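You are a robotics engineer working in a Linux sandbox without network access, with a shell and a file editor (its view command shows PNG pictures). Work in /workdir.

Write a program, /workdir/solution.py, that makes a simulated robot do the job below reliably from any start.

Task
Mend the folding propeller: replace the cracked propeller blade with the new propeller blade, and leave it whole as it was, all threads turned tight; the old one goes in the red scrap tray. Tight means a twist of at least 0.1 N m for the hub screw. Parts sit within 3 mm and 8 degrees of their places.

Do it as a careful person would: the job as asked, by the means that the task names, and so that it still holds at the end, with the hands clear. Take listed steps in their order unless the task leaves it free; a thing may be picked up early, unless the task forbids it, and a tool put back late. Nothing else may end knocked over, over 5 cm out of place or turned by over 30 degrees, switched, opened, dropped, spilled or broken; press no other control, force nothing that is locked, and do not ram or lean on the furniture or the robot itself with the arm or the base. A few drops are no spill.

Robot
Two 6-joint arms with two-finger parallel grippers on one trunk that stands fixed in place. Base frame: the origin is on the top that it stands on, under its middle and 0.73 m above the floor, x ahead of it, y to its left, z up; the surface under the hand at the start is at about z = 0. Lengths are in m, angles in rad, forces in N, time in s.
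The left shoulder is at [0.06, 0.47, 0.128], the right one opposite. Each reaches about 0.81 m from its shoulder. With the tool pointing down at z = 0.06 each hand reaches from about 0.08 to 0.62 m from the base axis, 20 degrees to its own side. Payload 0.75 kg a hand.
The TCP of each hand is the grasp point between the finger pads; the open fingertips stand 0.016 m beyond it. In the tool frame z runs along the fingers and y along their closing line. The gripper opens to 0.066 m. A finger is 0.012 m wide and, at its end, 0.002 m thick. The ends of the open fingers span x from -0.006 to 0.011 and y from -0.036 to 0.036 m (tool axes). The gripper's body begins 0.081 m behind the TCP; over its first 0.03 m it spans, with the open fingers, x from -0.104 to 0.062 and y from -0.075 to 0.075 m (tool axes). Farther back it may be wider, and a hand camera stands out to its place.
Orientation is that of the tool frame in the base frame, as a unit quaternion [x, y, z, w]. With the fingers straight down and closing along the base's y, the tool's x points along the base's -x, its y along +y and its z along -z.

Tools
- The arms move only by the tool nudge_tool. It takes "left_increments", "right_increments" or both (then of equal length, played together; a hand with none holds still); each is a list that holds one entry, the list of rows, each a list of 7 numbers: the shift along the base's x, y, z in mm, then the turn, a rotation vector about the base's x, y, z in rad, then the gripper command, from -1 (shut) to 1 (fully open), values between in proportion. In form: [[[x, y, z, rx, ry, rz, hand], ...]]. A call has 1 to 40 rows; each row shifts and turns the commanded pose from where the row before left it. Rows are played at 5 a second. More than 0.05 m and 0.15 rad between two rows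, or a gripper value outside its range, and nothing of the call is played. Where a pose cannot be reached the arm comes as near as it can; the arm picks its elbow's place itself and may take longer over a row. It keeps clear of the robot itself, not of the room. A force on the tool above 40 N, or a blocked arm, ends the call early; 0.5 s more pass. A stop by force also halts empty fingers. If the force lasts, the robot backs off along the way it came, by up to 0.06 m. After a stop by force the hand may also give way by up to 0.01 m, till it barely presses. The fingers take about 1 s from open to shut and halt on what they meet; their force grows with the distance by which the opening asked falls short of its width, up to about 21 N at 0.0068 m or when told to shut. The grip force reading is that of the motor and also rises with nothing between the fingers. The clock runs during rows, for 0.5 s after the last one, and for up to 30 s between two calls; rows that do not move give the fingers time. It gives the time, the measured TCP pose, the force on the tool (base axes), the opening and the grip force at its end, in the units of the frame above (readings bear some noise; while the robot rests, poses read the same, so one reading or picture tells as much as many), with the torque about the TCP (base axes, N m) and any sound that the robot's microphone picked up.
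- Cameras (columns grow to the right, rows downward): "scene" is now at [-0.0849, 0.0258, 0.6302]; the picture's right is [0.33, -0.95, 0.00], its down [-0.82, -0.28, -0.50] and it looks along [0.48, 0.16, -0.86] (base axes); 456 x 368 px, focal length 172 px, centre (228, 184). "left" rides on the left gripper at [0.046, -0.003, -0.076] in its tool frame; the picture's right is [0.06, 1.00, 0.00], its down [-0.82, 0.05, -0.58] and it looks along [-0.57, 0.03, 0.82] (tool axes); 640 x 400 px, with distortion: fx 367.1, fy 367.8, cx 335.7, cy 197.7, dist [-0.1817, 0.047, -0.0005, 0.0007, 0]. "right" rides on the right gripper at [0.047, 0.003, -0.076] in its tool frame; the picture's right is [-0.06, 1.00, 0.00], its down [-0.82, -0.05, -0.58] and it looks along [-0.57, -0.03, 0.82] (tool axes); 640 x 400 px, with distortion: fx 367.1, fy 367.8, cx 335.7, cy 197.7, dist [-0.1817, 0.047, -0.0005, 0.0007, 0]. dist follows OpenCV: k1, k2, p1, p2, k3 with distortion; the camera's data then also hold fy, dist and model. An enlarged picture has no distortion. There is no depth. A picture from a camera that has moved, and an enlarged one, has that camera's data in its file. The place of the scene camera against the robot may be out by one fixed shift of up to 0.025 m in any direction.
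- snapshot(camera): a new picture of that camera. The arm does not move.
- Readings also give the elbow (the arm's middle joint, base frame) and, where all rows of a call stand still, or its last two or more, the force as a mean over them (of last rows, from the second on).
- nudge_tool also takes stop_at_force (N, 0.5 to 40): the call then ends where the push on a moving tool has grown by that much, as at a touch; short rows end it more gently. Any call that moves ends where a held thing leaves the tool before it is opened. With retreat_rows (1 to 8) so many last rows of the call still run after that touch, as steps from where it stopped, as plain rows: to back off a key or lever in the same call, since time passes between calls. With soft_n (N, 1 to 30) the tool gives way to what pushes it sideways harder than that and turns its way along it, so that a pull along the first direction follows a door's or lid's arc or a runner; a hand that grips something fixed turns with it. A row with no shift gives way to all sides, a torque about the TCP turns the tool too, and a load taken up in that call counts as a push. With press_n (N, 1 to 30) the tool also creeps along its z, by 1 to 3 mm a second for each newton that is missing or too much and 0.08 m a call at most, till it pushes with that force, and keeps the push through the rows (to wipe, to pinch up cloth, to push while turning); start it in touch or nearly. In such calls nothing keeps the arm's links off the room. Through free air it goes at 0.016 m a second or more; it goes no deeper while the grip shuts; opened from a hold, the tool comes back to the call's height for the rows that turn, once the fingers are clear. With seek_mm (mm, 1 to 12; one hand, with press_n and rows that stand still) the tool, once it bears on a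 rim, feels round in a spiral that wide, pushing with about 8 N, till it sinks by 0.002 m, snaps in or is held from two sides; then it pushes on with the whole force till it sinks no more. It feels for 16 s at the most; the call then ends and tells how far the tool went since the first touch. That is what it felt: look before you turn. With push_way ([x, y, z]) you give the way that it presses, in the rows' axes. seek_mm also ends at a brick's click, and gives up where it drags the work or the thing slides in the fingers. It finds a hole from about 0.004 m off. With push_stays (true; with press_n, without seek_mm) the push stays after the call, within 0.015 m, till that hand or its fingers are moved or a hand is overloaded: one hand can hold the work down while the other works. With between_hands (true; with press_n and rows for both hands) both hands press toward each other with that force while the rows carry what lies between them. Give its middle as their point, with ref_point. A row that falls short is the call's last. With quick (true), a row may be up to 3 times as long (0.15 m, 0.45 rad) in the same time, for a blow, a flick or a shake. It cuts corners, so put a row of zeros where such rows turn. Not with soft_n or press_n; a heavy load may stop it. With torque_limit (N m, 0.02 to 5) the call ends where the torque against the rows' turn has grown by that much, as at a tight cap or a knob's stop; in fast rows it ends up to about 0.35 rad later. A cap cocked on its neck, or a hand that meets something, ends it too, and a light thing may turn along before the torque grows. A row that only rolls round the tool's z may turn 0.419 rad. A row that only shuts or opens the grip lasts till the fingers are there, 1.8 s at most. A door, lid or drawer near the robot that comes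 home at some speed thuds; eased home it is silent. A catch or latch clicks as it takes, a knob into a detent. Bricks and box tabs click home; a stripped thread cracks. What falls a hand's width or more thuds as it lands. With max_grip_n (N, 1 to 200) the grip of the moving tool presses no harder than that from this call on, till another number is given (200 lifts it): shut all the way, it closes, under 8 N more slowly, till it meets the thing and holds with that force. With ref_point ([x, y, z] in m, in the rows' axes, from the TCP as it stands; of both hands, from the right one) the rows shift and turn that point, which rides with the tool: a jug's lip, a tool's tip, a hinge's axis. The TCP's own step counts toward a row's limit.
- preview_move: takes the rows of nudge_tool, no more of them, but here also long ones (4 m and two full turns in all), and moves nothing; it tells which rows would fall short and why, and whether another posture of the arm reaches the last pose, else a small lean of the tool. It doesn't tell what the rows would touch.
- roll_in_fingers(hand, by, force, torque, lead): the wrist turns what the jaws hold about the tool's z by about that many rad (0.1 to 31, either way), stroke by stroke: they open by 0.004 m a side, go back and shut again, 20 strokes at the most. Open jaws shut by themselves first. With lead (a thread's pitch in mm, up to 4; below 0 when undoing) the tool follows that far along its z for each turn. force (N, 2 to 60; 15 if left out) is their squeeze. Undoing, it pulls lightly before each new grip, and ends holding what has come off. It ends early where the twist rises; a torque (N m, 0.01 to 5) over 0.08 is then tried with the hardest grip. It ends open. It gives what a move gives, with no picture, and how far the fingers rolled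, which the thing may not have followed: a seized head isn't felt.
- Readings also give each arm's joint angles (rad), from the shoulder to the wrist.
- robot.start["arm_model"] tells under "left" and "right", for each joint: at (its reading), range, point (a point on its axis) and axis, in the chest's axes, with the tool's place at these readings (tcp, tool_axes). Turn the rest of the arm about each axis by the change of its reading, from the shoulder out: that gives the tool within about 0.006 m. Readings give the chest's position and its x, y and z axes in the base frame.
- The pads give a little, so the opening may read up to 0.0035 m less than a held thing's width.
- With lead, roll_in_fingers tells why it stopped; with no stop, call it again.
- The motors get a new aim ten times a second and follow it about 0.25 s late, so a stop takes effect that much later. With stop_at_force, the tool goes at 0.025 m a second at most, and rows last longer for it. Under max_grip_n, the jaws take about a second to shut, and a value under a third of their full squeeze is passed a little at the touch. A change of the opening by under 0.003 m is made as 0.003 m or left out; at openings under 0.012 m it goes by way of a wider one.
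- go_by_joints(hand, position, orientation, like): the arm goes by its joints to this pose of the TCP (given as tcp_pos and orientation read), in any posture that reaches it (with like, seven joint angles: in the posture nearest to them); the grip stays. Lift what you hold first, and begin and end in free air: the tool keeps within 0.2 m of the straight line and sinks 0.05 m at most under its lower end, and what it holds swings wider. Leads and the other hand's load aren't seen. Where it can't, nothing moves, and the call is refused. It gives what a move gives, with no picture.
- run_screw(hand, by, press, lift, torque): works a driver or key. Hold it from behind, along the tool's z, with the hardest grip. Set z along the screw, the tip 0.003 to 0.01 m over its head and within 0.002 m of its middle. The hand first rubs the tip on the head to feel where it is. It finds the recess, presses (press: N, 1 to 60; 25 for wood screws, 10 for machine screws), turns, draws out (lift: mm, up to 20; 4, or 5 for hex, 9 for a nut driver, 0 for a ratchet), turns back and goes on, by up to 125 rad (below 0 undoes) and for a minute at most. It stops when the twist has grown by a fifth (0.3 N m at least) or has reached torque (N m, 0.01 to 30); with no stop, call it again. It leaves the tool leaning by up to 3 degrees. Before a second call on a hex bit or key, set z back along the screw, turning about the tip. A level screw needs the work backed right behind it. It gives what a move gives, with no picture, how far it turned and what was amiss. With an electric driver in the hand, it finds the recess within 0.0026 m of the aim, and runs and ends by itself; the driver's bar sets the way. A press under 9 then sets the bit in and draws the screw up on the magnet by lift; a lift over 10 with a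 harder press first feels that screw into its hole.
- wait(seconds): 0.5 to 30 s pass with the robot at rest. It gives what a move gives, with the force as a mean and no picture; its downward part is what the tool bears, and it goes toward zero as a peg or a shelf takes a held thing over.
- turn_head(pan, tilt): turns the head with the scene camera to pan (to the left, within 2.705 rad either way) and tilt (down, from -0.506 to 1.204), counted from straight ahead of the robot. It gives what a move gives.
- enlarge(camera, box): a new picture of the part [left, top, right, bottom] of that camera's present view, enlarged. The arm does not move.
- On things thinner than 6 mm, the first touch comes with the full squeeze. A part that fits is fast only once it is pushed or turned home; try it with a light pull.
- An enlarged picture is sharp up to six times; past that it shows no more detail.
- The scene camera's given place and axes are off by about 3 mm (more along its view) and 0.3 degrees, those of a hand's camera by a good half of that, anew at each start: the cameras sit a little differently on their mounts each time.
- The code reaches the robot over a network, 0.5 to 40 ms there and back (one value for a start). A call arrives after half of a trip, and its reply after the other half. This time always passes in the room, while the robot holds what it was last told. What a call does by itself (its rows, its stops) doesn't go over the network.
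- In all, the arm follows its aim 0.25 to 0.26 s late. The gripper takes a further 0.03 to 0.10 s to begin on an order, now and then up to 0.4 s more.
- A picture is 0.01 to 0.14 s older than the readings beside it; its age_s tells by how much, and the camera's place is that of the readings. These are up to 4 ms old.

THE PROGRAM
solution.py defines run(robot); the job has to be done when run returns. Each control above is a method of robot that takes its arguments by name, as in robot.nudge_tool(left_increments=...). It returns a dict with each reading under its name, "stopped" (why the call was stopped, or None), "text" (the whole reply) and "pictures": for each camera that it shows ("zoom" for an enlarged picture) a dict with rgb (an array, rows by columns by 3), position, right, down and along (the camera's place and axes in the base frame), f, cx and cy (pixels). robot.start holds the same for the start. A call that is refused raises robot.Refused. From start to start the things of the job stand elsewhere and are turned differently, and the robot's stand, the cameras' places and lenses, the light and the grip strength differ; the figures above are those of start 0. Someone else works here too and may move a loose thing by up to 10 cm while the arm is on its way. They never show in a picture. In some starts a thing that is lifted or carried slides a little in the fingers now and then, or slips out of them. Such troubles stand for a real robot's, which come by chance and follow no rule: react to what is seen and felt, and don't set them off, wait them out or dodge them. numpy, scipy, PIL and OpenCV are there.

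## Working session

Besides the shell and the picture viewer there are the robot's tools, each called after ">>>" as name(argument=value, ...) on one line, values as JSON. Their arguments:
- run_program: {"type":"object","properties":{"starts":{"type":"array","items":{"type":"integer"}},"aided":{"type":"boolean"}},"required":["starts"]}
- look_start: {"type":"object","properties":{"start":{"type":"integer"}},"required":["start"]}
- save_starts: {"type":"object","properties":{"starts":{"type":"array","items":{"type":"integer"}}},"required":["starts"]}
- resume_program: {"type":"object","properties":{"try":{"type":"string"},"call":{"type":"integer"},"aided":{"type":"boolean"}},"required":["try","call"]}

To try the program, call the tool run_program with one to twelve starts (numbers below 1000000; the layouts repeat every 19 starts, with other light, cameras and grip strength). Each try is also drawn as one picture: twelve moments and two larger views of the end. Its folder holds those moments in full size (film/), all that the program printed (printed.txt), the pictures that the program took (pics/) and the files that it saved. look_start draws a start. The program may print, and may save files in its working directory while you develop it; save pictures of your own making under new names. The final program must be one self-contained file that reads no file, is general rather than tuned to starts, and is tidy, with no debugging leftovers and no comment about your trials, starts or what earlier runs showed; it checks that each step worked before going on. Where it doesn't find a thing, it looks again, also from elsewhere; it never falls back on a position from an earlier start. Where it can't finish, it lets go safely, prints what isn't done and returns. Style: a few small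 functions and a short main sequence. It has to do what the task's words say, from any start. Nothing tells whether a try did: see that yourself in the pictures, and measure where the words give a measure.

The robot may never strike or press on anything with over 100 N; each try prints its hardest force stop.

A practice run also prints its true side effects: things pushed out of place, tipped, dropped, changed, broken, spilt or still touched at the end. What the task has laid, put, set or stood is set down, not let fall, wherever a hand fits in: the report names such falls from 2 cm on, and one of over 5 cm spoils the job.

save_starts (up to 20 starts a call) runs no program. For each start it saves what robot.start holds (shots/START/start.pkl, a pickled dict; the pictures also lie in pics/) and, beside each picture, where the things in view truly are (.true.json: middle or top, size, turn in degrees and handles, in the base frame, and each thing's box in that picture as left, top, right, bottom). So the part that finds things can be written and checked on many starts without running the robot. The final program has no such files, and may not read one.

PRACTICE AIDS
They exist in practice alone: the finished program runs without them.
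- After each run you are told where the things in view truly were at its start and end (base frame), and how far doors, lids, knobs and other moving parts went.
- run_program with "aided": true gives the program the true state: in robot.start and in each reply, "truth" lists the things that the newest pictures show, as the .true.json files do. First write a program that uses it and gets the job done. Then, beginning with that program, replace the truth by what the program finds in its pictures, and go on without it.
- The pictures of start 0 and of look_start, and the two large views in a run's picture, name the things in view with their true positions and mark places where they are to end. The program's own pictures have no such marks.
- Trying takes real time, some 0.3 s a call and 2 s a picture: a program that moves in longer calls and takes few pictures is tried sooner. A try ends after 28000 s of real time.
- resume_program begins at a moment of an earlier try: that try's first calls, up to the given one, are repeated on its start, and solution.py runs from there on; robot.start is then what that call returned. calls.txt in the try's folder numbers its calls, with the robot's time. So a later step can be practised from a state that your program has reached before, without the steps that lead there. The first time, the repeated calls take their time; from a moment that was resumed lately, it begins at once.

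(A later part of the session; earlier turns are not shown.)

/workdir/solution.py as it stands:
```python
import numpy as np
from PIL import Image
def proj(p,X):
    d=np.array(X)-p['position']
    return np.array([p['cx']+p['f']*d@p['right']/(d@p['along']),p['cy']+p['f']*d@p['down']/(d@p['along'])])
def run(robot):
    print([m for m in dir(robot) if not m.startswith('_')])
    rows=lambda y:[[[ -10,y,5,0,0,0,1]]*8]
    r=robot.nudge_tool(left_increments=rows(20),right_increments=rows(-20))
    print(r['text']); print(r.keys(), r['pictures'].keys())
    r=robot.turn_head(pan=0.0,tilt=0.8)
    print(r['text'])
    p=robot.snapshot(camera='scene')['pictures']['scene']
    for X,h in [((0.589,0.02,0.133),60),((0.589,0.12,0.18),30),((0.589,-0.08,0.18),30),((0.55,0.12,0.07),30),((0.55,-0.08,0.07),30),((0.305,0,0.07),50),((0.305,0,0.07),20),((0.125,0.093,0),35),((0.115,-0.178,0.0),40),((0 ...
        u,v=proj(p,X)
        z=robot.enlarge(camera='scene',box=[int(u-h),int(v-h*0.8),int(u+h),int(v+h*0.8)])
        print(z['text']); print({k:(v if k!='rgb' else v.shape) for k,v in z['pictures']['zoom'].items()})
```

>>> run_program(starts=[0], aided=true)

```text
start 0: the program ran to its end; ended at 4 s after 13 calls; force stops 0; side effects: none; picture: runs/003_start0/film.png
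truly, at the start (base frame, m): propeller blade middle [0.305, 0.096, 0.067], turned 90.0 degrees; propeller blade middle [0.125, 0.093, 0.005], turned -66.0 degrees; hub plate middle [0.305, 0.0, 0.08], turned -90.0 degrees; spinner cap middle [0.305, 0.0, 0.094], turned -90.0 degrees; cracked propeller blade middle [0.305, -0.096, 0.067], turned -90.0 degrees; scrap top [0.42, 0.22, 0.004], turned -90.0 degrees; red scrap tray middle [0.42, 0.22, 0.011], turned -90.0 degrees; screw block middle [0.43, 0.017, 0.004], turned -120.0 degrees; propeller leaflet middle [0.589, 0.02, 0.133], turned -89.0 degrees; cross screwdriver middle [0.115, -0.178, 0.015], turned 106.0 degrees; gimbal yoke middle [0.57, -0.33, 0.033], turned -92.0 degrees; camera lens middle [0.41, 0.455, 0.015], turned -90.0 degrees; lens cap middle [0.225, 0.455, 0.006], turned -90.0 degrees
truly, at the end (base frame, m): propeller blade middle [0.305, 0.096, 0.067], turned 90.0 degrees; propeller blade middle [0.125, 0.093, 0.005], turned -66.0 degrees; hub plate middle [0.305, 0.0, 0.08], turned -90.0 degrees; spinner cap middle [0.305, 0.0, 0.094], turned -90.0 degrees; cracked propeller blade middle [0.305, -0.096, 0.067], turned -90.0 degrees; scrap top [0.42, 0.22, 0.004], turned -90.0 degrees; cross screwdriver middle [0.115, -0.178, 0.015], turned 106.0 degrees; lens cap middle [0.225, 0.455, 0.006], turned -90.0 degrees; red scrap tray middle [0.42, 0.22, 0.011], turned -90.0 degrees; camera lens middle [0.41, 0.455, 0.015], turned -90.0 degrees; large silver thumb nut middle [0.225, 0.53, 0.007], turned -90.0 degrees; gimbal yoke middle [0.57, -0.33, 0.033], turned -92.0 degrees; survey camera middle [0.41, 0.565, 0.022], turned -90.0 degrees; pan motor middle [0.225, 0.605, 0.01], turned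 -90.0 degrees; screw block middle [0.43, 0.017, 0.004], turned -120.0 degrees
7.163e-01, -5.000e-04, -6.978e-01]), 'along': array([ 6.978e-01,  5.000e-04, -7.163e-01]), 'f': 1306.7, 'cx': 98.8, 'cy': 412.0, 'age_s': 0.039, 'rgb': (368, 456, 3)}
7.60 times; it has an f, cx and cy of its own
{'position': array([-6.190e-02,  1.000e-04,  6.521e-01]), 'right': array([ 8.e-04, -1.e+00,  0.e+00]), 'down': array([-7.162e-01, -5.000e-04, -6.978e-01]), 'along': array([ 6.978e-01,  5.000e-04, -7.162e-01]), 'f': 1306.7, 'cx': 418.0, 'cy': 237.2, 'age_s': 0.035, 'rgb': (368, 456, 3)}
7.60 times; it has an f, cx and cy of its own
{'position': array([-6.190e-02,  1.000e-04,  6.521e-01]), 'right': array([ 7.e-04, -1.e+00,  0.e+00]), 'down': array([-7.162e-01, -5.000e-04, -6.979e-01]), 'along': array([ 6.979e-01,  5.000e-04, -7.162e-01]), 'f': 1306.7, 'cx': 106.4, 'cy': 237.2, 'age_s': 0.045, 'rgb': (368, 456, 3)}
4.56 times; it has an f, cx and cy of its own
{'position': array([-6.190e-02,  1.000e-04,  6.521e-01]), 'right': array([ 7.e-04, -1.e+00,  0.e+00]), 'down': array([-7.162e-01, -5.000e-04, -6.979e-01]), 'along': array([ 6.979e-01,  5.000e-04, -7.162e-01]), 'f': 784.0, 'cx': 228.0, 'cy': 19.8, 'age_s': 0.032, 'rgb': (368, 456, 3)}
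11.40 times; it has an f, cx and cy of its own
{'position': array([-6.190e-02,  1.000e-04,  6.521e-01]), 'right': array([ 7.e-04, -1.e+00,  0.e+00]), 'down': array([-7.162e-01, -5.000e-04, -6.979e-01]), 'along': array([ 6.979e-01,  5.000e-04, -7.162e-01]), 'f': 1960.1, 'cx': 228.0, 'cy': -226.4, 'age_s': 0.029, 'rgb': (368, 456, 3)}
6.52 times; it has an f, cx and cy of its own
{'position': array([-6.190e-02,  1.000e-04,  6.521e-01]), 'right': array([ 7.e-04, -1.e+00,  0.e+00]), 'down': array([-7.162e-01, -5.000e-04, -6.979e-01]), 'along': array([ 6.979e-01,  5.000e-04, -7.162e-01]), 'f': 1120.0, 'cx': 403.9, 'cy': -415.3, 'age_s': 0.049, 'rgb': (368, 456, 3)}
5.70 times; it has an f, cx and cy of its own
{'position': array([-6.190e-02,  1.000e-04,  6.521e-01]), 'right': array([ 7.e-04, -1.e+00,  0.e+00]), 'down': array([-7.162e-01, -5.000e-04, -6.979e-01]), 'along': array([ 6.979e-01,  5.000e-04, -7.162e-01]), 'f': 980.0, 'cx': -62.7, 'cy': -357.5, 'age_s': 0.045, 'rgb': (368, 456, 3)}
11.40 times; it has an f, cx and cy of its own
{'position': array([-6.190e-02,  1.000e-04,  6.521e-01]), 'right': array([ 7.e-04, -1.e+00,  0.e+00]), 'down': array([-7.162e-01, -5.000e-04, -6.979e-01]), 'along': array([ 6.979e-01,  5.000e-04, -7.162e-01]), 'f': 1960.1, 'cx': 273.6, 'cy': -55.4, 'age_s': 0.022, 'rgb': (368, 456, 3)}
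```

```bash
cd /workdir; mkdir -p tools; cat > tools/mont.py <<'EOF'
import sys
from PIL import Image, ImageDraw
# usage: mont.py out cols scale files...
out,cols,sc=sys.argv[1],int(sys.argv[2]),float(sys.argv[3]); fs=sys.argv[4:]
ims=[Image.open(f).convert('RGB') for f in fs]
ims=[m.resize((int(m.width*sc),int(m.height*sc)),Image.LANCZOS) for m in ims]
w=max(m.width for m in ims);h=max(m.height for m in ims)
W=Image.new('RGB',(w*cols,h*((len(ims)+cols-1)//cols)))
for i,m in enumerate(ims):
    ImageDraw.Draw(m).text((3,3),'/'.join(fs[i].split('/')[-3:]).replace('/pics',''),fill=(255,255,0))
    W.paste(m,((i%cols)*w,(i//cols)*h))
W.save(out)
EOF
ls runs/003_start0/pics; python3 tools/mont.py /tmp/m.png 2 1.6 $(ls runs/003_start0/pics/*zoom.png | sed -n 2,5p); python3 tools/mont.py /tmp/m2.png 3 1.3 $(ls runs/003_start0/pics/*zoom.png | sed -n '1p;6,10p')
```

```text
000_left.json
000_left.png
000_right.json
000_right.png
000_scene.json
000_scene.png
003_scene.json
003_scene.png
004_zoom.json
004_zoom.png
005_zoom.json
005_zoom.png
006_zoom.json
006_zoom.png
007_zoom.json
007_zoom.png
008_zoom.json
008_zoom.png
009_zoom.json
009_zoom.png
010_zoom.json
010_zoom.png
011_zoom.json
011_zoom.png
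012_zoom.json
012_zoom.png
013_zoom.json
013_zoom.png
```

View /tmp/m.png

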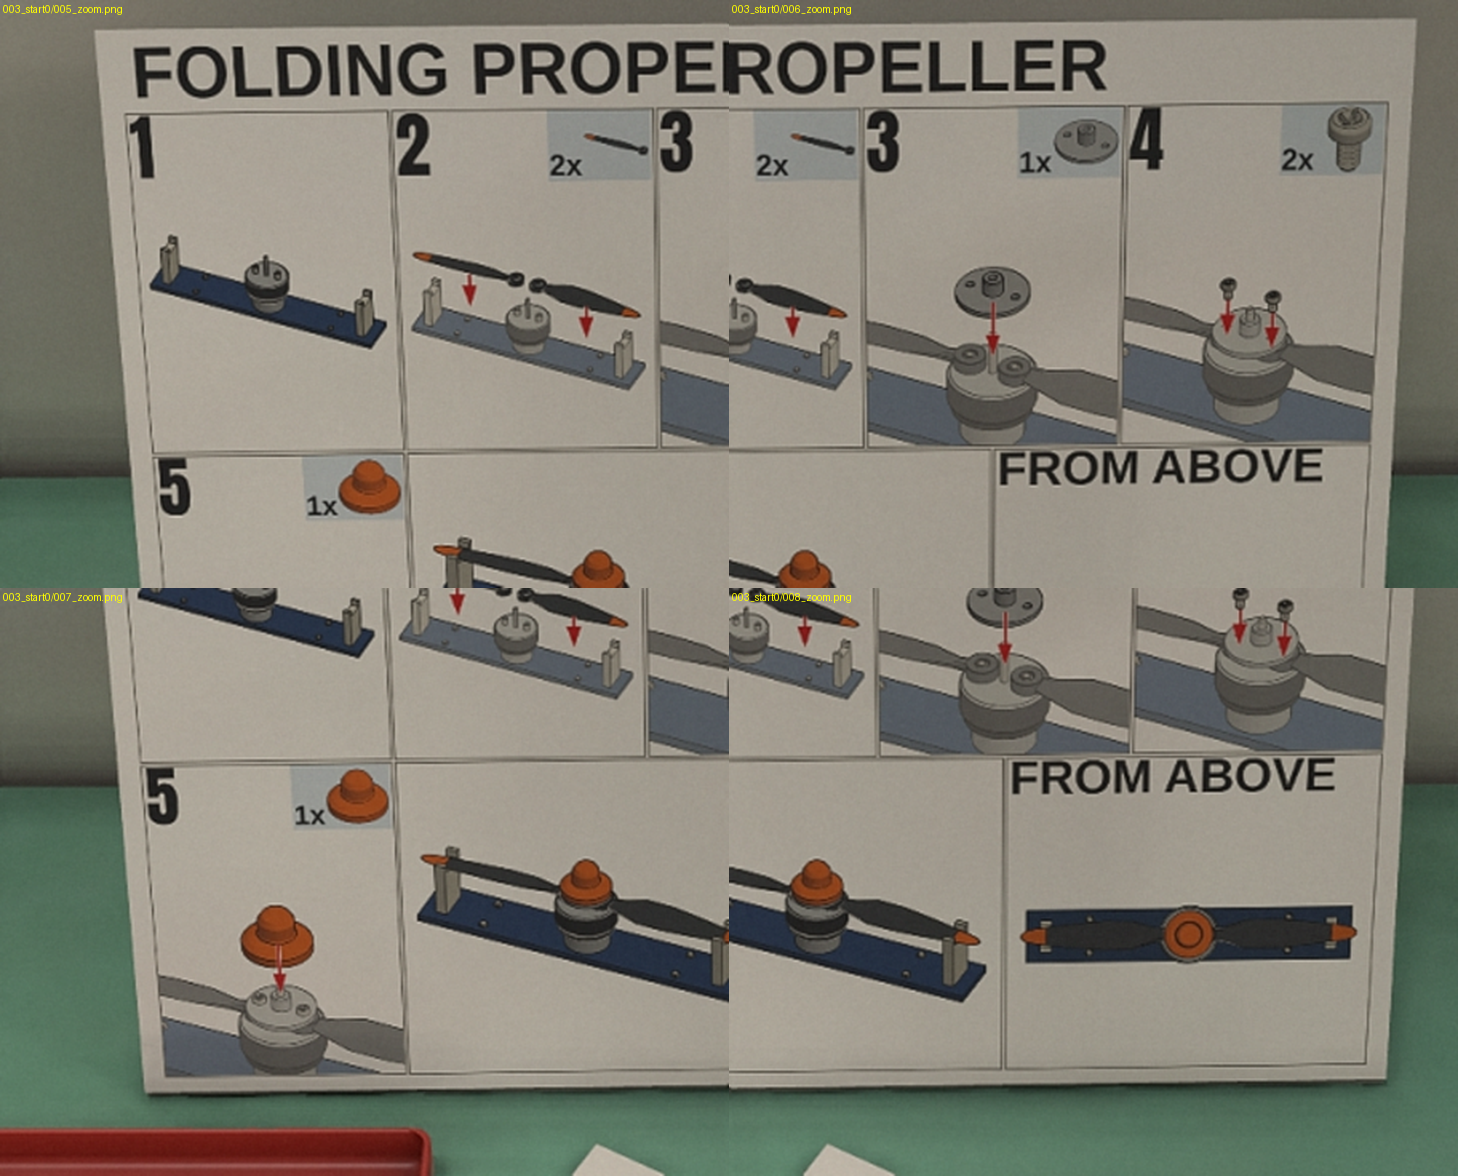

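View /tmp/m2.png

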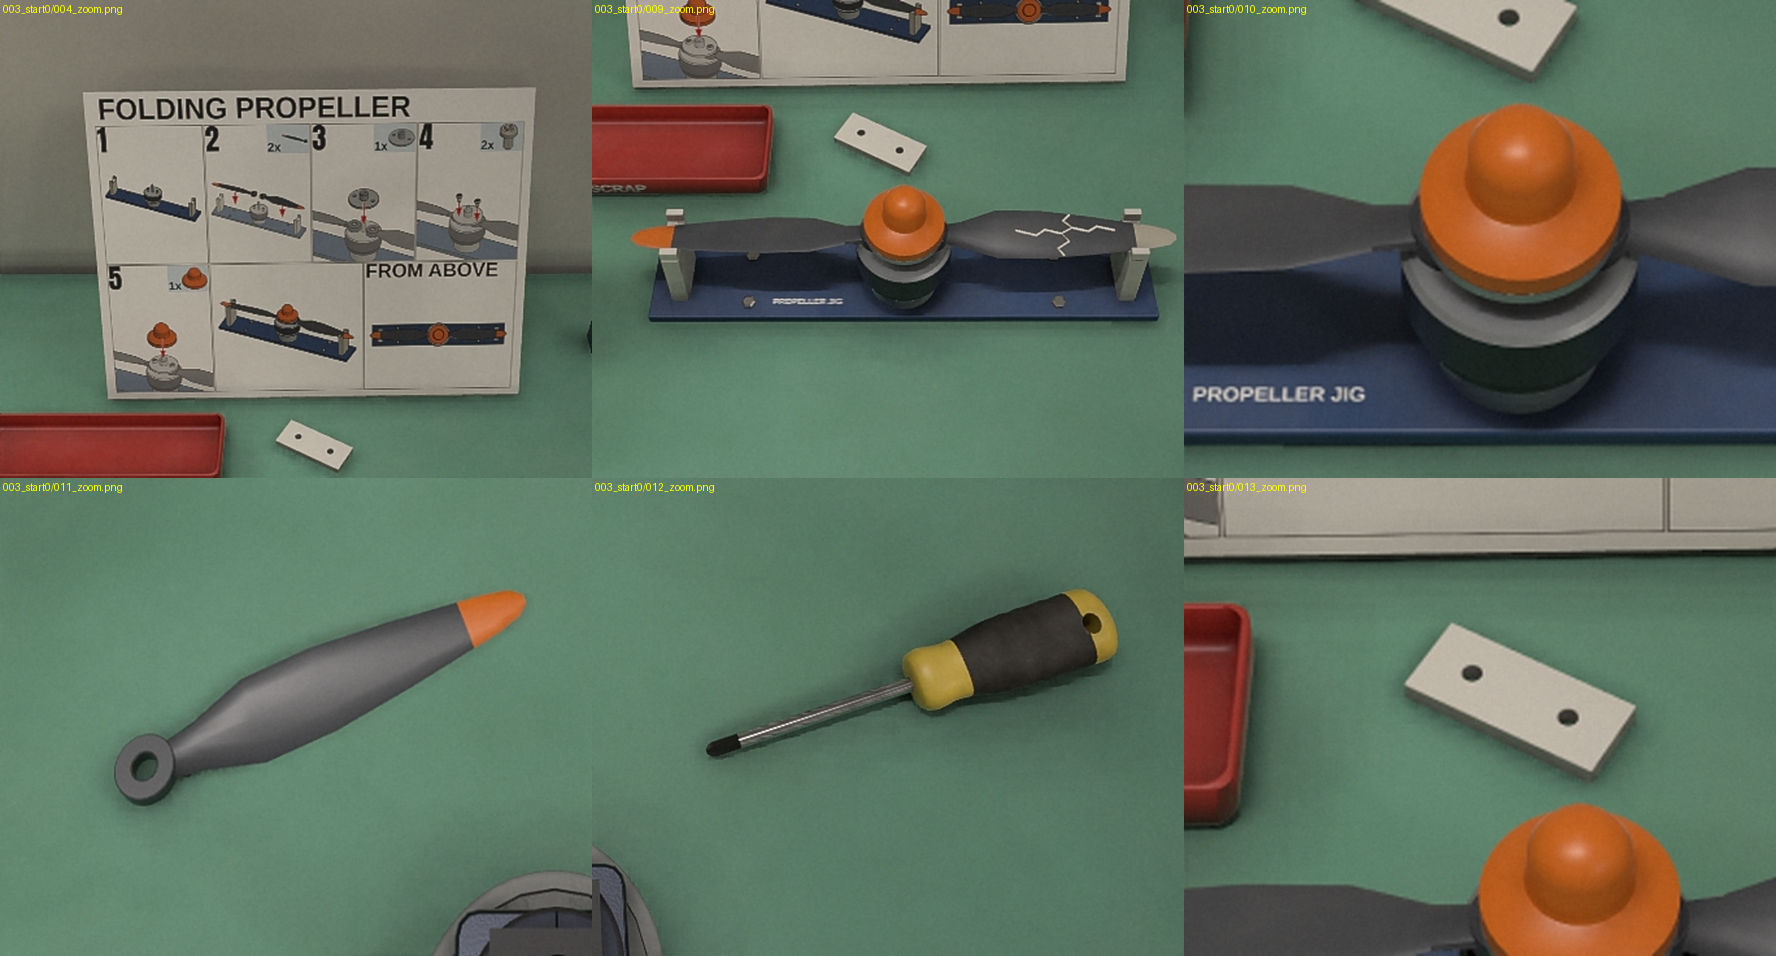

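```bash
cd /workdir; cat > lib0.py <<'EOF'
import numpy as np, cv2, pickle
from scipy.spatial.transform import Rotation as Rot
np.set_printoptions(precision=4,suppress=True,linewidth=170)
DOWN=np.diag([-1.,1,-1])
def Rz(a): return Rot.from_rotvec([0,0,a]).as_matrix()
def RV(v): return Rot.from_rotvec(v).as_matrix()
def rv(R): return Rot.from_matrix(R).as_rotvec()
def proj(p,X):
    d=np.array(X)-p['position']
    x=np.array([d@p['right'],d@p['down']])/(d@p['along'])
    if 'dist' in p:
        r2=x@x; x=x*(1+p['dist'][0]*r2+p['dist'][1]*r2*r2)
    return np.array([p['cx'],p['cy']])+p['f']*x
LOG=[]
class Arm:
    def __init__(s,robot,name,cmd=None,grip=1):
        s.robot=robot;s.n=name;s.grip=grip;s.up(robot.start);s.cp=s.p.copy();s.cR=s.R.copy()
        if cmd is not None: s.cp=np.array(cmd[:3]);s.cR=RV(cmd[3:])
    def up(s,r):
        s.r=r;n=s.n
        s.p=np.array(r[n+'_tcp_pos']);s.R=Rot.from_quat(r[n+'_orientation']).as_matrix()
        s.gap=r[n+'_finger_gap'];s.F=np.array(r[n+'_wrist_force']);s.q=np.array(r[n+'_joint angles']);s.M=np.array(r[n+'_moment'])
        return r
    def show(s,tag=''):
        print(tag,s.n[0],'t%.1f'%s.r['time_s'],'p',s.p,'p-c mm',np.round((s.p-s.cp)*1e3,1),'dR deg',np.round(np.degrees(rv(s.R@s.cR.T)),1),'F',s.F,'M',s.M,'gap',s.gap,s.r[s.n+'_gripper_force'],s.r['stopped'] or '',{k:v for k,v in s.r.items() if 'sound' in k or 'heard' in k} or '')
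    def rows(s,rows,**k):
        r=s.robot.nudge_tool(**{s.n+'_increments':[[list(map(float,x)) for x in rows]]},**k)
        for x in rows:
            s.cp=s.cp+np.array(x[:3])/1e3;s.cR=RV(x[3:6])@s.cR;s.grip=x[6]
        return s.up(r)
    def go(s,p=None,R=None,step=0.03,hold=0,grip=None,**k):
        p=s.cp if p is None else np.array(p,float);R=s.cR if R is None else R
        g=s.grip if grip is None else grip
        d=p-s.cp;w=rv(R@s.cR.T)
        n=int(max(1,np.ceil(np.linalg.norm(d)/step),np.ceil(np.linalg.norm(w)/0.13)))
        return s.rows([[*(d/n*1e3),*(w/n),g]]*n+[[0]*6+[g]]*hold,**k)
    def by(s,d,**k): return s.go(s.cp+np.array(d)/1e3,**k)
    def jaw(s,w,**k): return s.rows([[0]*6+[w/0.033-1]],**k)
    def snap(s,cam=None):
        r=s.robot.snapshot(camera=cam or s.n);p=r['pictures'][cam or s.n];return p
    def zoom(s,X,h,cam=None,p=None):
        p=p or s.snap(cam);u,v=proj(p,X);a=p['rgb'].shape[0]/p['rgb'].shape[1]
        return s.robot.enlarge(camera=cam or s.n,box=[int(u-h),int(v-h*a),int(u+h),int(v+h*a)])['pictures']['zoom']
    def state(s): print('STATE',s.n,list(map(float,np.round(np.r_[s.cp,rv(s.cR)],5))),s.grip)
def truth(r,*names):
    for t in r.get('truth',[]):
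        if any(n in t['name'] for n in names): print('   T',t['name'],t.get('centre'),t.get('size'),'yaw',t['yaw'],'tilt',t.get('tilt'),t.get('foot_top_z'))
EOF
cat > e.py <<'EOF'
def run(robot):
    L=Arm(robot,'left');R=Arm(robot,'right')
    L.go([0.25,0.28,0.25],DOWN);L.show()
    R.go([0.305,0,0.17],DOWN);R.show()
    for i in range(3): R.by([0,0,0]);R.show('zero')
    for d in ([1,0,0],[-1,0,0],[0,1,0],[0,0,-1],[0,0,1]):
        for i in range(6): R.by(d);R.show(str(d))
    R.go([0.305,0,0.17]);R.show()
    R.snap()
    R.go([0.305,0,0.135]);R.show()
    R.snap()
    r=robot.snapshot(camera='right');print(r['text'],r.keys());print(r['truth'])
    R.zoom([0.305,0,0.09],45,'scene')
    R.state();L.state()
EOF
cat lib0.py e.py > solution.py
```

```text
(no output)
```

>>> run_program(starts=[0], aided=true)

```text
start 0: the program ran to its end; ended at 29 s after 42 calls; force stops 0; side effects: none; picture: runs/004_start0/film.png
truly, at the start (base frame, m): propeller blade middle [0.305, 0.096, 0.067], turned 90.0 degrees; propeller blade middle [0.125, 0.093, 0.005], turned -66.0 degrees; hub plate middle [0.305, 0.0, 0.08], turned -90.0 degrees; spinner cap middle [0.305, 0.0, 0.094], turned -90.0 degrees; cracked propeller blade middle [0.305, -0.096, 0.067], turned -90.0 degrees; scrap top [0.42, 0.22, 0.004], turned -90.0 degrees; red scrap tray middle [0.42, 0.22, 0.011], turned -90.0 degrees; screw block middle [0.43, 0.017, 0.004], turned -120.0 degrees; propeller leaflet middle [0.589, 0.02, 0.133], turned -89.0 degrees; cross screwdriver middle [0.115, -0.178, 0.015], turned 106.0 degrees; gimbal yoke middle [0.57, -0.33, 0.033], turned -92.0 degrees; camera lens middle [0.41, 0.455, 0.015], turned -90.0 degrees; lens cap middle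 [0.225, 0.455, 0.006], turned -90.0 degrees
truly, at the end (base frame, m): propeller blade middle [0.305, 0.096, 0.067], turned 90.0 degrees; propeller blade middle [0.125, 0.093, 0.005], turned -66.0 degrees; hub plate middle [0.305, 0.0, 0.08], turned -90.0 degrees; spinner cap middle [0.305, 0.0, 0.094], turned -90.0 degrees; cracked propeller blade middle [0.305, -0.096, 0.067], turned -90.0 degrees; scrap top [0.42, 0.22, 0.004], turned -90.0 degrees; screw block middle [0.43, 0.017, 0.004], turned -120.0 degrees; propeller leaflet middle [0.589, 0.02, 0.133], turned -89.0 degrees; cross screwdriver middle [0.115, -0.178, 0.015], turned 106.0 degrees; red scrap tray middle [0.42, 0.22, 0.011], turned -90.0 degrees; lens cap middle [0.225, 0.455, 0.006], turned -90.0 degrees; camera lens middle [0.41, 0.455, 0.015], turned -90.0 degrees; survey camera middle [0.41, 0.565, 0.022], turned -90.0 degrees; pan motor middle [0.225, 0.605, 0.01], turned -90.0 degrees; gimbal yoke middle [0.57, -0.33, 0.033], turned -92.0 degrees
2.8 24.7  3.3] M [-0.26  0.18  0.  ] gap 0.066 0.0  
taken dict_keys(['stopped', 'text', 'taken', 'truth', 'pictures'])
[{'name': 'propeller blade', 'centre': [0.305, 0.096, 0.067], 'size': [0.18, 0.033, 0.01], 'yaw': 90.0, 'tilt': 0, 'foot_top_z': [0.062, 0.072]}, {'name': 'propeller blade', 'centre': [0.125, 0.093, 0.005], 'size': [0.18, 0.033, 0.01], 'yaw': -66.0, 'tilt': 0, 'foot_top_z': [0.0, 0.01]}, {'name': 'hub plate', 'centre': [0.305, 0.0, 0.08], 'size': [0.054, 0.054, 0.016], 'yaw': -90.0, 'tilt': 0, 'foot_top_z': [0.072, 0.088]}, {'name': 'spinner cap', 'centre': [0.305, 0.0, 0.094], 'size': [0.055, 0.055, 0.035], 'yaw': -90.0, 'tilt': 0, 'foot_top_z': [0.076, 0.112]}, {'name': 'cracked propeller blade', 'centre': [0.305, -0.096, 0.067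], 'size': [0.18, 0.033, 0.01], 'yaw': -90.0, 'tilt': 0, 'foot_top_z': [0.062, 0.072]}, {'name': 'scrap', 'top': [0.42, 0.22, 0.004], 'size': [0.224, 0.069], 'yaw': -90.0}, {'name': 'screw block', 'centre': [0.43, 0.017, 0.004], 'size': [0.07, 0.03, 0.007], 'yaw': -120.0, 'tilt': 0, 'foot_top_z': [0.0, 0.007]}, {'name': 'propeller leaflet', 'centre': [0.589, 0.02, 0.133], 'size': [0.42, 0.193, 0.265], 'yaw': -89.0, 'tilt': 0, 'foot_top_z': [0.0, 0.265]}, {'name': 'cross screwdriver', 'centre': [0.115, -0.178, 0.015], 'size': [0.204, 0.034, 0.031], 'yaw': 106.0, 'tilt': 0, 'foot_top_z': [0.0, 0.031], 'handles': [[0.13, -0.232, 0.015]]}, {'name': 'red scrap tray', 'centre': [0.42, 0.22, 0.011], 'size': [0.23, 0.075, 0.022], 'yaw': -90.0, 'tilt': 0, 'foot_top_z': [0.0, 0.022]}, {'name': 'lens cap', 'centre': [0.225, 0.455, 0.006], 'size': [0.044, 0.044, 0.011], 'yaw': -90.0, 'tilt': 0, 'foot_top_z': [0.0, 0.011]}, {'name': 'camera lens', 'centre': [0.41, 0.455, 0.015], 'size': [0.038, 0.038, 0.03], 'yaw': -90.0, 'tilt': 0, 'foot_top_z': [0.0, 0.03]}, {'name': 'large silver thumb nut', 'centre': [0.225, 0.53, 0.007], 'size': [0.026, 0.026, 0.013], 'yaw': -90.0, 'tilt': 0, 'foot_top_z': [0.0, 0.013]}, {'name': 'survey camera', 'centre': [0.41, 0.565, 0.022], 'size': [0.096, 0.044, 0.044], 'yaw': -90.0, 'tilt': 0, 'foot_top_z': [0.0, 0.044]}, {'name': 'pan motor', 'centre': [0.225, 0.605, 0.01], 'size': [0.042, 0.041, 0.02], 'yaw': -90.0, 'tilt': 0, 'foot_top_z': [0.0, 0.02]}, {'name': 'gimbal yoke', 'centre': [0.57, -0.33, 0.033], 'size': [0.096, 0.028, 0.066], 'yaw': -92.0, 'tilt': 0, 'foot_top_z': [0.0, 0.066]}]
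STATE right [0.305, 0.0, 0.135, 0.0, -3.14159, 0.0] 1
STATE left [0.25, 0.28, 0.25, 0.0, -3.14159, 0.0] 1
```

```bash
cd /workdir; cut -c1-130 runs/004_start0/printed.txt | head -38; cat runs/004_start0/calls.txt | head -5|cut -c1-200; python3 tools/mont.py /tmp/m.png 2 1.2 $(ls runs/004_start0/pics/*.png | tail -n 5 | sed 3d)
```

```text
 l t1.8 p [0.249  0.2787 0.2541] p-c mm [-1.  -1.3  4.1] dR deg [ 0. -0. -0.] F [ 5.1 -6.8  4.6] M [ 0.11 -0.08  0.04] gap 0.066 0
 r t3.3 p [ 0.3023 -0.0059  0.1702] p-c mm [-2.7 -5.9  0.2] dR deg [-0.6  0.2  0.2] F [-10.1 -18.6  -5.9] M [-0.15  0.2   0.  ] ga
zero r t4.0 p [ 0.3024 -0.0049  0.1709] p-c mm [-2.6 -4.9  0.9] dR deg [-0.5  0.1  0.2] F [ -9.7 -19.6  -6.3] M [0.01 0.09 0.03] g
zero r t4.7 p [ 0.3025 -0.0048  0.171 ] p-c mm [-2.5 -4.8  1. ] dR deg [-0.5  0.1  0.2] F [ -9.1 -19.   -6. ] M [0.03 0.11 0.03] g
zero r t5.5 p [ 0.3025 -0.0047  0.171 ] p-c mm [-2.5 -4.7  1. ] dR deg [-0.5 -0.   0.2] F [ -8.8 -17.9  -5.8] M [0.07 0.09 0.02] g
[1, 0, 0] r t6.2 p [ 0.304  -0.0032  0.1708] p-c mm [-2.  -3.2  0.8] dR deg [-0.2 -0.1  0.3] F [-11.6 -20.8  -8.1] M [ 0.38 -0.13 
[1, 0, 0] r t7.0 p [ 0.3042 -0.0024  0.1705] p-c mm [-2.8 -2.4  0.5] dR deg [-0.3 -0.   0.3] F [ -8.6 -18.   -7.1] M [ 0.3  -0.05 
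[1, 0, 0] r t7.7 p [ 0.3045 -0.0022  0.17  ] p-c mm [-3.5 -2.2  0. ] dR deg [-0.3 -0.   0.2] F [-11.6 -21.2  -7.3] M [ 0.36 -0.15 
[1, 0, 0] r t8.4 p [ 0.3057 -0.0015  0.1693] p-c mm [-3.3 -1.5 -0.7] dR deg [-0.2 -0.   0.1] F [-11.4 -21.9  -8.5] M [ 0.38 -0.1  
[1, 0, 0] r t9.2 p [ 0.306  -0.0012  0.1691] p-c mm [-4.  -1.2 -0.9] dR deg [-0.2 -0.1  0.1] F [-12.4 -21.5  -8.4] M [ 0.36 -0.1  
[1, 0, 0] r t9.9 p [ 0.308  -0.0016  0.1692] p-c mm [-3.  -1.6 -0.8] dR deg [-0.2 -0.1  0.1] F [-11.3 -22.1  -8.3] M [ 0.36 -0.13 
[-1, 0, 0] r t10.6 p [ 0.308  -0.0016  0.1693] p-c mm [-2.  -1.6 -0.7] dR deg [-0.2 -0.1  0.1] F [ -8.3 -16.7  -6.3] M [ 0.27 -0.0
[-1, 0, 0] r t11.3 p [ 0.3081 -0.0015  0.1693] p-c mm [-0.9 -1.5 -0.7] dR deg [-0.2 -0.1  0.1] F [-0.1 -1.3  1.5] M [-0.04  0.09  
[-1, 0, 0] r t12.1 p [ 0.3081 -0.0015  0.1692] p-c mm [ 0.1 -1.5 -0.8] dR deg [-0.2 -0.1  0.1] F [ -4.9 -10.5  -3.7] M [ 0.28 -0.1
[-1, 0, 0] r t12.8 p [ 0.3081 -0.0014  0.1692] p-c mm [ 1.1 -1.4 -0.8] dR deg [-0.2 -0.1  0.1] F [3.5 6.5 4.2] M [-0.02  0.11  0.0
[-1, 0, 0] r t13.5 p [ 0.307  -0.0009  0.1692] p-c mm [ 1.  -0.9 -0.8] dR deg [-0.2 -0.1  0.1] F [4.6 6.9 4.3] M [-0.02  0.13  0.0
[-1, 0, 0] r t14.2 p [ 0.3061 -0.0012  0.1672] p-c mm [ 1.1 -1.2 -2.8] dR deg [-0.5  0.1  0.1] F [ 7.8 14.7  6.2] M [-0.32  0.23  
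[0, 1, 0] r t15.0 p [ 0.3057 -0.001   0.1671] p-c mm [ 0.7 -2.  -2.9] dR deg [-0.5  0.1  0.1] F [2.4 4.  2.2] M [-0.13  0.13  0.01
[0, 1, 0] r t15.7 p [ 0.3053 -0.0004  0.1681] p-c mm [ 0.3 -2.4 -1.9] dR deg [-0.5 -0.   0.1] F [ -9.2 -19.2  -8.6] M [ 0.35 -0.13
[0, 1, 0] r t16.4 p [0.3052 0.0002 0.1701] p-c mm [ 0.2 -2.8  0.1] dR deg [-0.2 -0.1  0.1] F [-11.5 -22.2  -9.3] M [ 0.38 -0.14  0
[0, 1, 0] r t17.1 p [0.305 0.001 0.17 ] p-c mm [ 0. -3.  0.] dR deg [-0.2 -0.1  0.1] F [-10.9 -22.1  -8. ] M [ 0.39 -0.1   0.04] g
[0, 1, 0] r t17.9 p [0.3052 0.0024 0.1695] p-c mm [ 0.2 -2.6 -0.5] dR deg [-0.2 -0.1  0.1] F [-11.1 -21.9  -7.2] M [ 0.39 -0.15  0
[0, 1, 0] r t18.7 p [0.3051 0.0033 0.1696] p-c mm [ 0.1 -2.7 -0.4] dR deg [-0.2 -0.1  0.1] F [-12.1 -21.9  -8.7] M [ 0.37 -0.11  0
[0, 0, -1] r t19.4 p [0.3049 0.0036 0.1697] p-c mm [-0.1 -2.4  0.7] dR deg [-0.3 -0.1  0.1] F [-0.4  0.2  4. ] M [-0.32  0.22  0.0
[0, 0, -1] r t20.2 p [0.3053 0.0046 0.1682] p-c mm [ 0.3 -1.4  0.2] dR deg [-0.2 -0.1  0.1] F [4.5 9.2 6.1] M [-0.28  0.27  0.01] 
[0, 0, -1] r t21.0 p [0.3051 0.0042 0.1644] p-c mm [ 0.1 -1.8 -2.6] dR deg [-0.3 -0.   0.1] F [ 6.2 13.1  5.8] M [-0.26  0.21  0.0
[0, 0, -1] r t21.7 p [0.305  0.0041 0.164 ] p-c mm [ 0.  -1.9 -2. ] dR deg [-0.3 -0.   0.1] F [-0.3  0.9  0.8] M [-0.09  0.11  0.0
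[0, 0, -1] r t22.4 p [0.3051 0.0042 0.164 ] p-c mm [ 0.1 -1.8 -1. ] dR deg [-0.3 -0.   0.2] F [2.5 2.6 2.3] M [-0.26  0.22  0.04] 
[0, 0, -1] r t23.1 p [0.3053 0.0046 0.1633] p-c mm [ 0.3 -1.4 -0.7] dR deg [-0.3 -0.1  0.2] F [ 5.3 11.2  5.6] M [-0.3   0.2   0.0
[0, 0, 1] r t23.9 p [0.3048 0.0044 0.1626] p-c mm [-0.2 -1.6 -2.4] dR deg [-0.5 -0.   0.2] F [5.1 7.3 3.3] M [-0.08  0.1   0.  ] g
[0, 0, 1] r t24.6 p [0.3046 0.0038 0.1626] p-c mm [-0.4 -2.2 -3.4] dR deg [-0.6  0.1  0.2] F [ -7.8 -15.6  -7.3] M [ 0.36 -0.12  0
[0, 0, 1] r t25.3 p [0.3048 0.0036 0.1641] p-c mm [-0.2 -2.4 -2.9] dR deg [-0.5 -0.   0.2] F [ -8.2 -17.4  -7.7] M [ 0.34 -0.14  0
[0, 0, 1] r t26.0 p [0.3048 0.0037 0.1643] p-c mm [-0.2 -2.3 -3.7] dR deg [-0.5 -0.   0.2] F [ -9.2 -17.2  -7.2] M [ 0.36 -0.12  0
[0, 0, 1] r t26.8 p [0.3047 0.0038 0.1674] p-c mm [-0.3 -2.2 -1.6] dR deg [-0.3 -0.   0.2] F [-10.3 -20.6  -8.1] M [ 0.36 -0.1   0
[0, 0, 1] r t27.5 p [0.3047 0.0038 0.1675] p-c mm [-0.3 -2.2 -2.5] dR deg [-0.3 -0.   0.2] F [ -5.5 -10.7  -5.2] M [ 0.39 -0.14  0
 r t28.2 p [0.3029 0.0008 0.1579] p-c mm [ -2.1   0.8 -12.1] dR deg [-1.4  0.5  0.2] F [13.5 27.2  5.4] M [-0.3   0.2  -0.02] gap 
 r t29.2 p [ 0.3023 -0.001   0.122 ] p-c mm [ -2.7  -1.  -13. ] dR deg [-1.5  0.5  0.2] F [12.8 24.7  3.3] M [-0.26  0.18  0.  ] g
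taken dict_keys(['stopped', 'text', 'taken', 'truth', 'pictures'])
1 1.8 s nudge_tool
2 3.3 s nudge_tool
3 4.0 s nudge_tool
4 4.7 s nudge_tool
5 5.5 s nudge_tool
```

View /tmp/m.png

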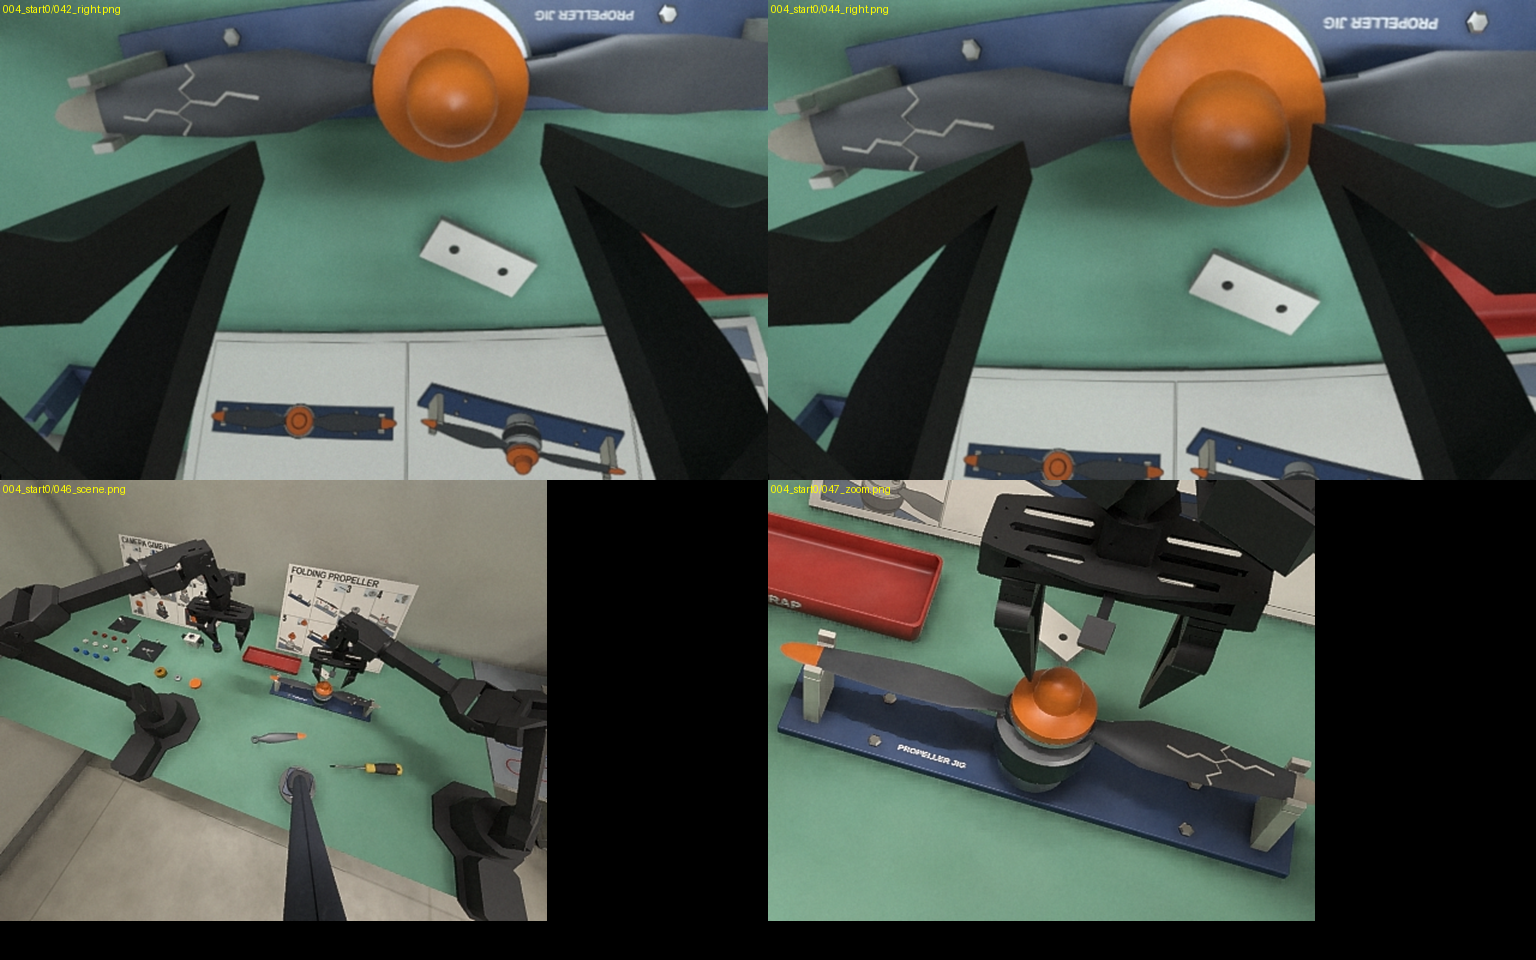

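```bash
cd /workdir; python3 - <<'EOF'
s=open('lib0.py').read()
s=s.replace("        return s.up(r)\n    def go","        s.up(r);s.log(k);return r\n    def log(s,k={}): LOG.append(dict(n=s.n,t=s.r['time_s'],cp=s.cp.copy(),cR=s.cR.copy(),p=s.p,R=s.R,q=s.q,F=s.F,M=s.M,k=k,gap=s.gap))\n    def wait(s,t):\n        s.up(s.robot.wait(seconds=t));s.log({'wait':t})\n    def go")
s+="\ndef dump(): pickle.dump(LOG,open('log.pkl','wb'))\n"
open('lib0.py','w').write(s)
EOF
cat > e.py <<'EOF'
def run(robot):
    L=Arm(robot,'left');R=Arm(robot,'right')
    L.go([0.25,0.28,0.25],DOWN)
    R.go([0.305,-0.05,0.2],DOWN)
    R.wait(1);R.wait(2)
    for mag in (2,4,8,20):
        for d in ([0,0,-1],[0,0,-1],[0,0,1],[0,0,1],[0,1,0],[0,1,0],[0,-1,0],[0,-1,0],[1,0,0],[1,0,0],[-1,0,0],[-1,0,0]):
            R.by(np.array(d)*mag)
            R.wait(0.5)
    for d in ([0,0,-1],[0,0,1],[0,1,0],[0,-1,0],[1,0,0],[-1,0,0]):
        for i in range(2):
            R.by(np.array(d)*20,step=0.002)
            R.by([0,0,0],hold=4)
    for d in ([0,0,-1],[0,0,1]):
        for i in range(30):
            R.by(np.array(d)*0.5)
    dump()
EOF
cat lib0.py e.py > solution.py
```

```text
(no output)
```

>>> run_program(starts=[0])

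```text
start 0: the program ran to its end; ended at 183 s after 184 calls; force stops 0; side effects: none; picture: runs/005_start0/film.png
truly, at the start (base frame, m): propeller blade middle [0.305, 0.096, 0.067], turned 90.0 degrees; propeller blade middle [0.125, 0.093, 0.005], turned -66.0 degrees; hub plate middle [0.305, 0.0, 0.08], turned -90.0 degrees; spinner cap middle [0.305, 0.0, 0.094], turned -90.0 degrees; cracked propeller blade middle [0.305, -0.096, 0.067], turned -90.0 degrees; scrap top [0.42, 0.22, 0.004], turned -90.0 degrees; red scrap tray middle [0.42, 0.22, 0.011], turned -90.0 degrees; screw block middle [0.43, 0.017, 0.004], turned -120.0 degrees; propeller leaflet middle [0.589, 0.02, 0.133], turned -89.0 degrees; cross screwdriver middle [0.115, -0.178, 0.015], turned 106.0 degrees; gimbal yoke middle [0.57, -0.33, 0.033], turned -92.0 degrees; camera lens middle [0.41, 0.455, 0.015], turned -90.0 degrees; lens cap middle [0.225, 0.455, 0.006], turned -90.0 degrees
truly, at the end (base frame, m): propeller blade middle [0.305, 0.096, 0.067], turned 90.0 degrees; propeller blade middle [0.125, 0.093, 0.005], turned -66.0 degrees; hub plate middle [0.305, 0.0, 0.08], turned -90.0 degrees; spinner cap middle [0.305, 0.0, 0.094], turned -90.0 degrees; cracked propeller blade middle [0.305, -0.096, 0.067], turned -90.0 degrees; scrap top [0.42, 0.22, 0.004], turned -90.0 degrees; screw block middle [0.43, 0.017, 0.004], turned -120.0 degrees; cross screwdriver middle [0.115, -0.178, 0.015], turned 106.0 degrees; lens cap middle [0.225, 0.455, 0.006], turned -90.0 degrees; propeller leaflet middle [0.589, 0.02, 0.133], turned -89.0 degrees; red scrap tray middle [0.42, 0.22, 0.011], turned -90.0 degrees; camera lens middle [0.41,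 0.455, 0.015], turned -90.0 degrees; survey camera middle [0.41, 0.565, 0.022], turned -90.0 degrees; pan motor middle [0.225, 0.605, 0.01], turned -90.0 degrees; gimbal yoke middle [0.57, -0.33, 0.033], turned -92.0 degrees
```

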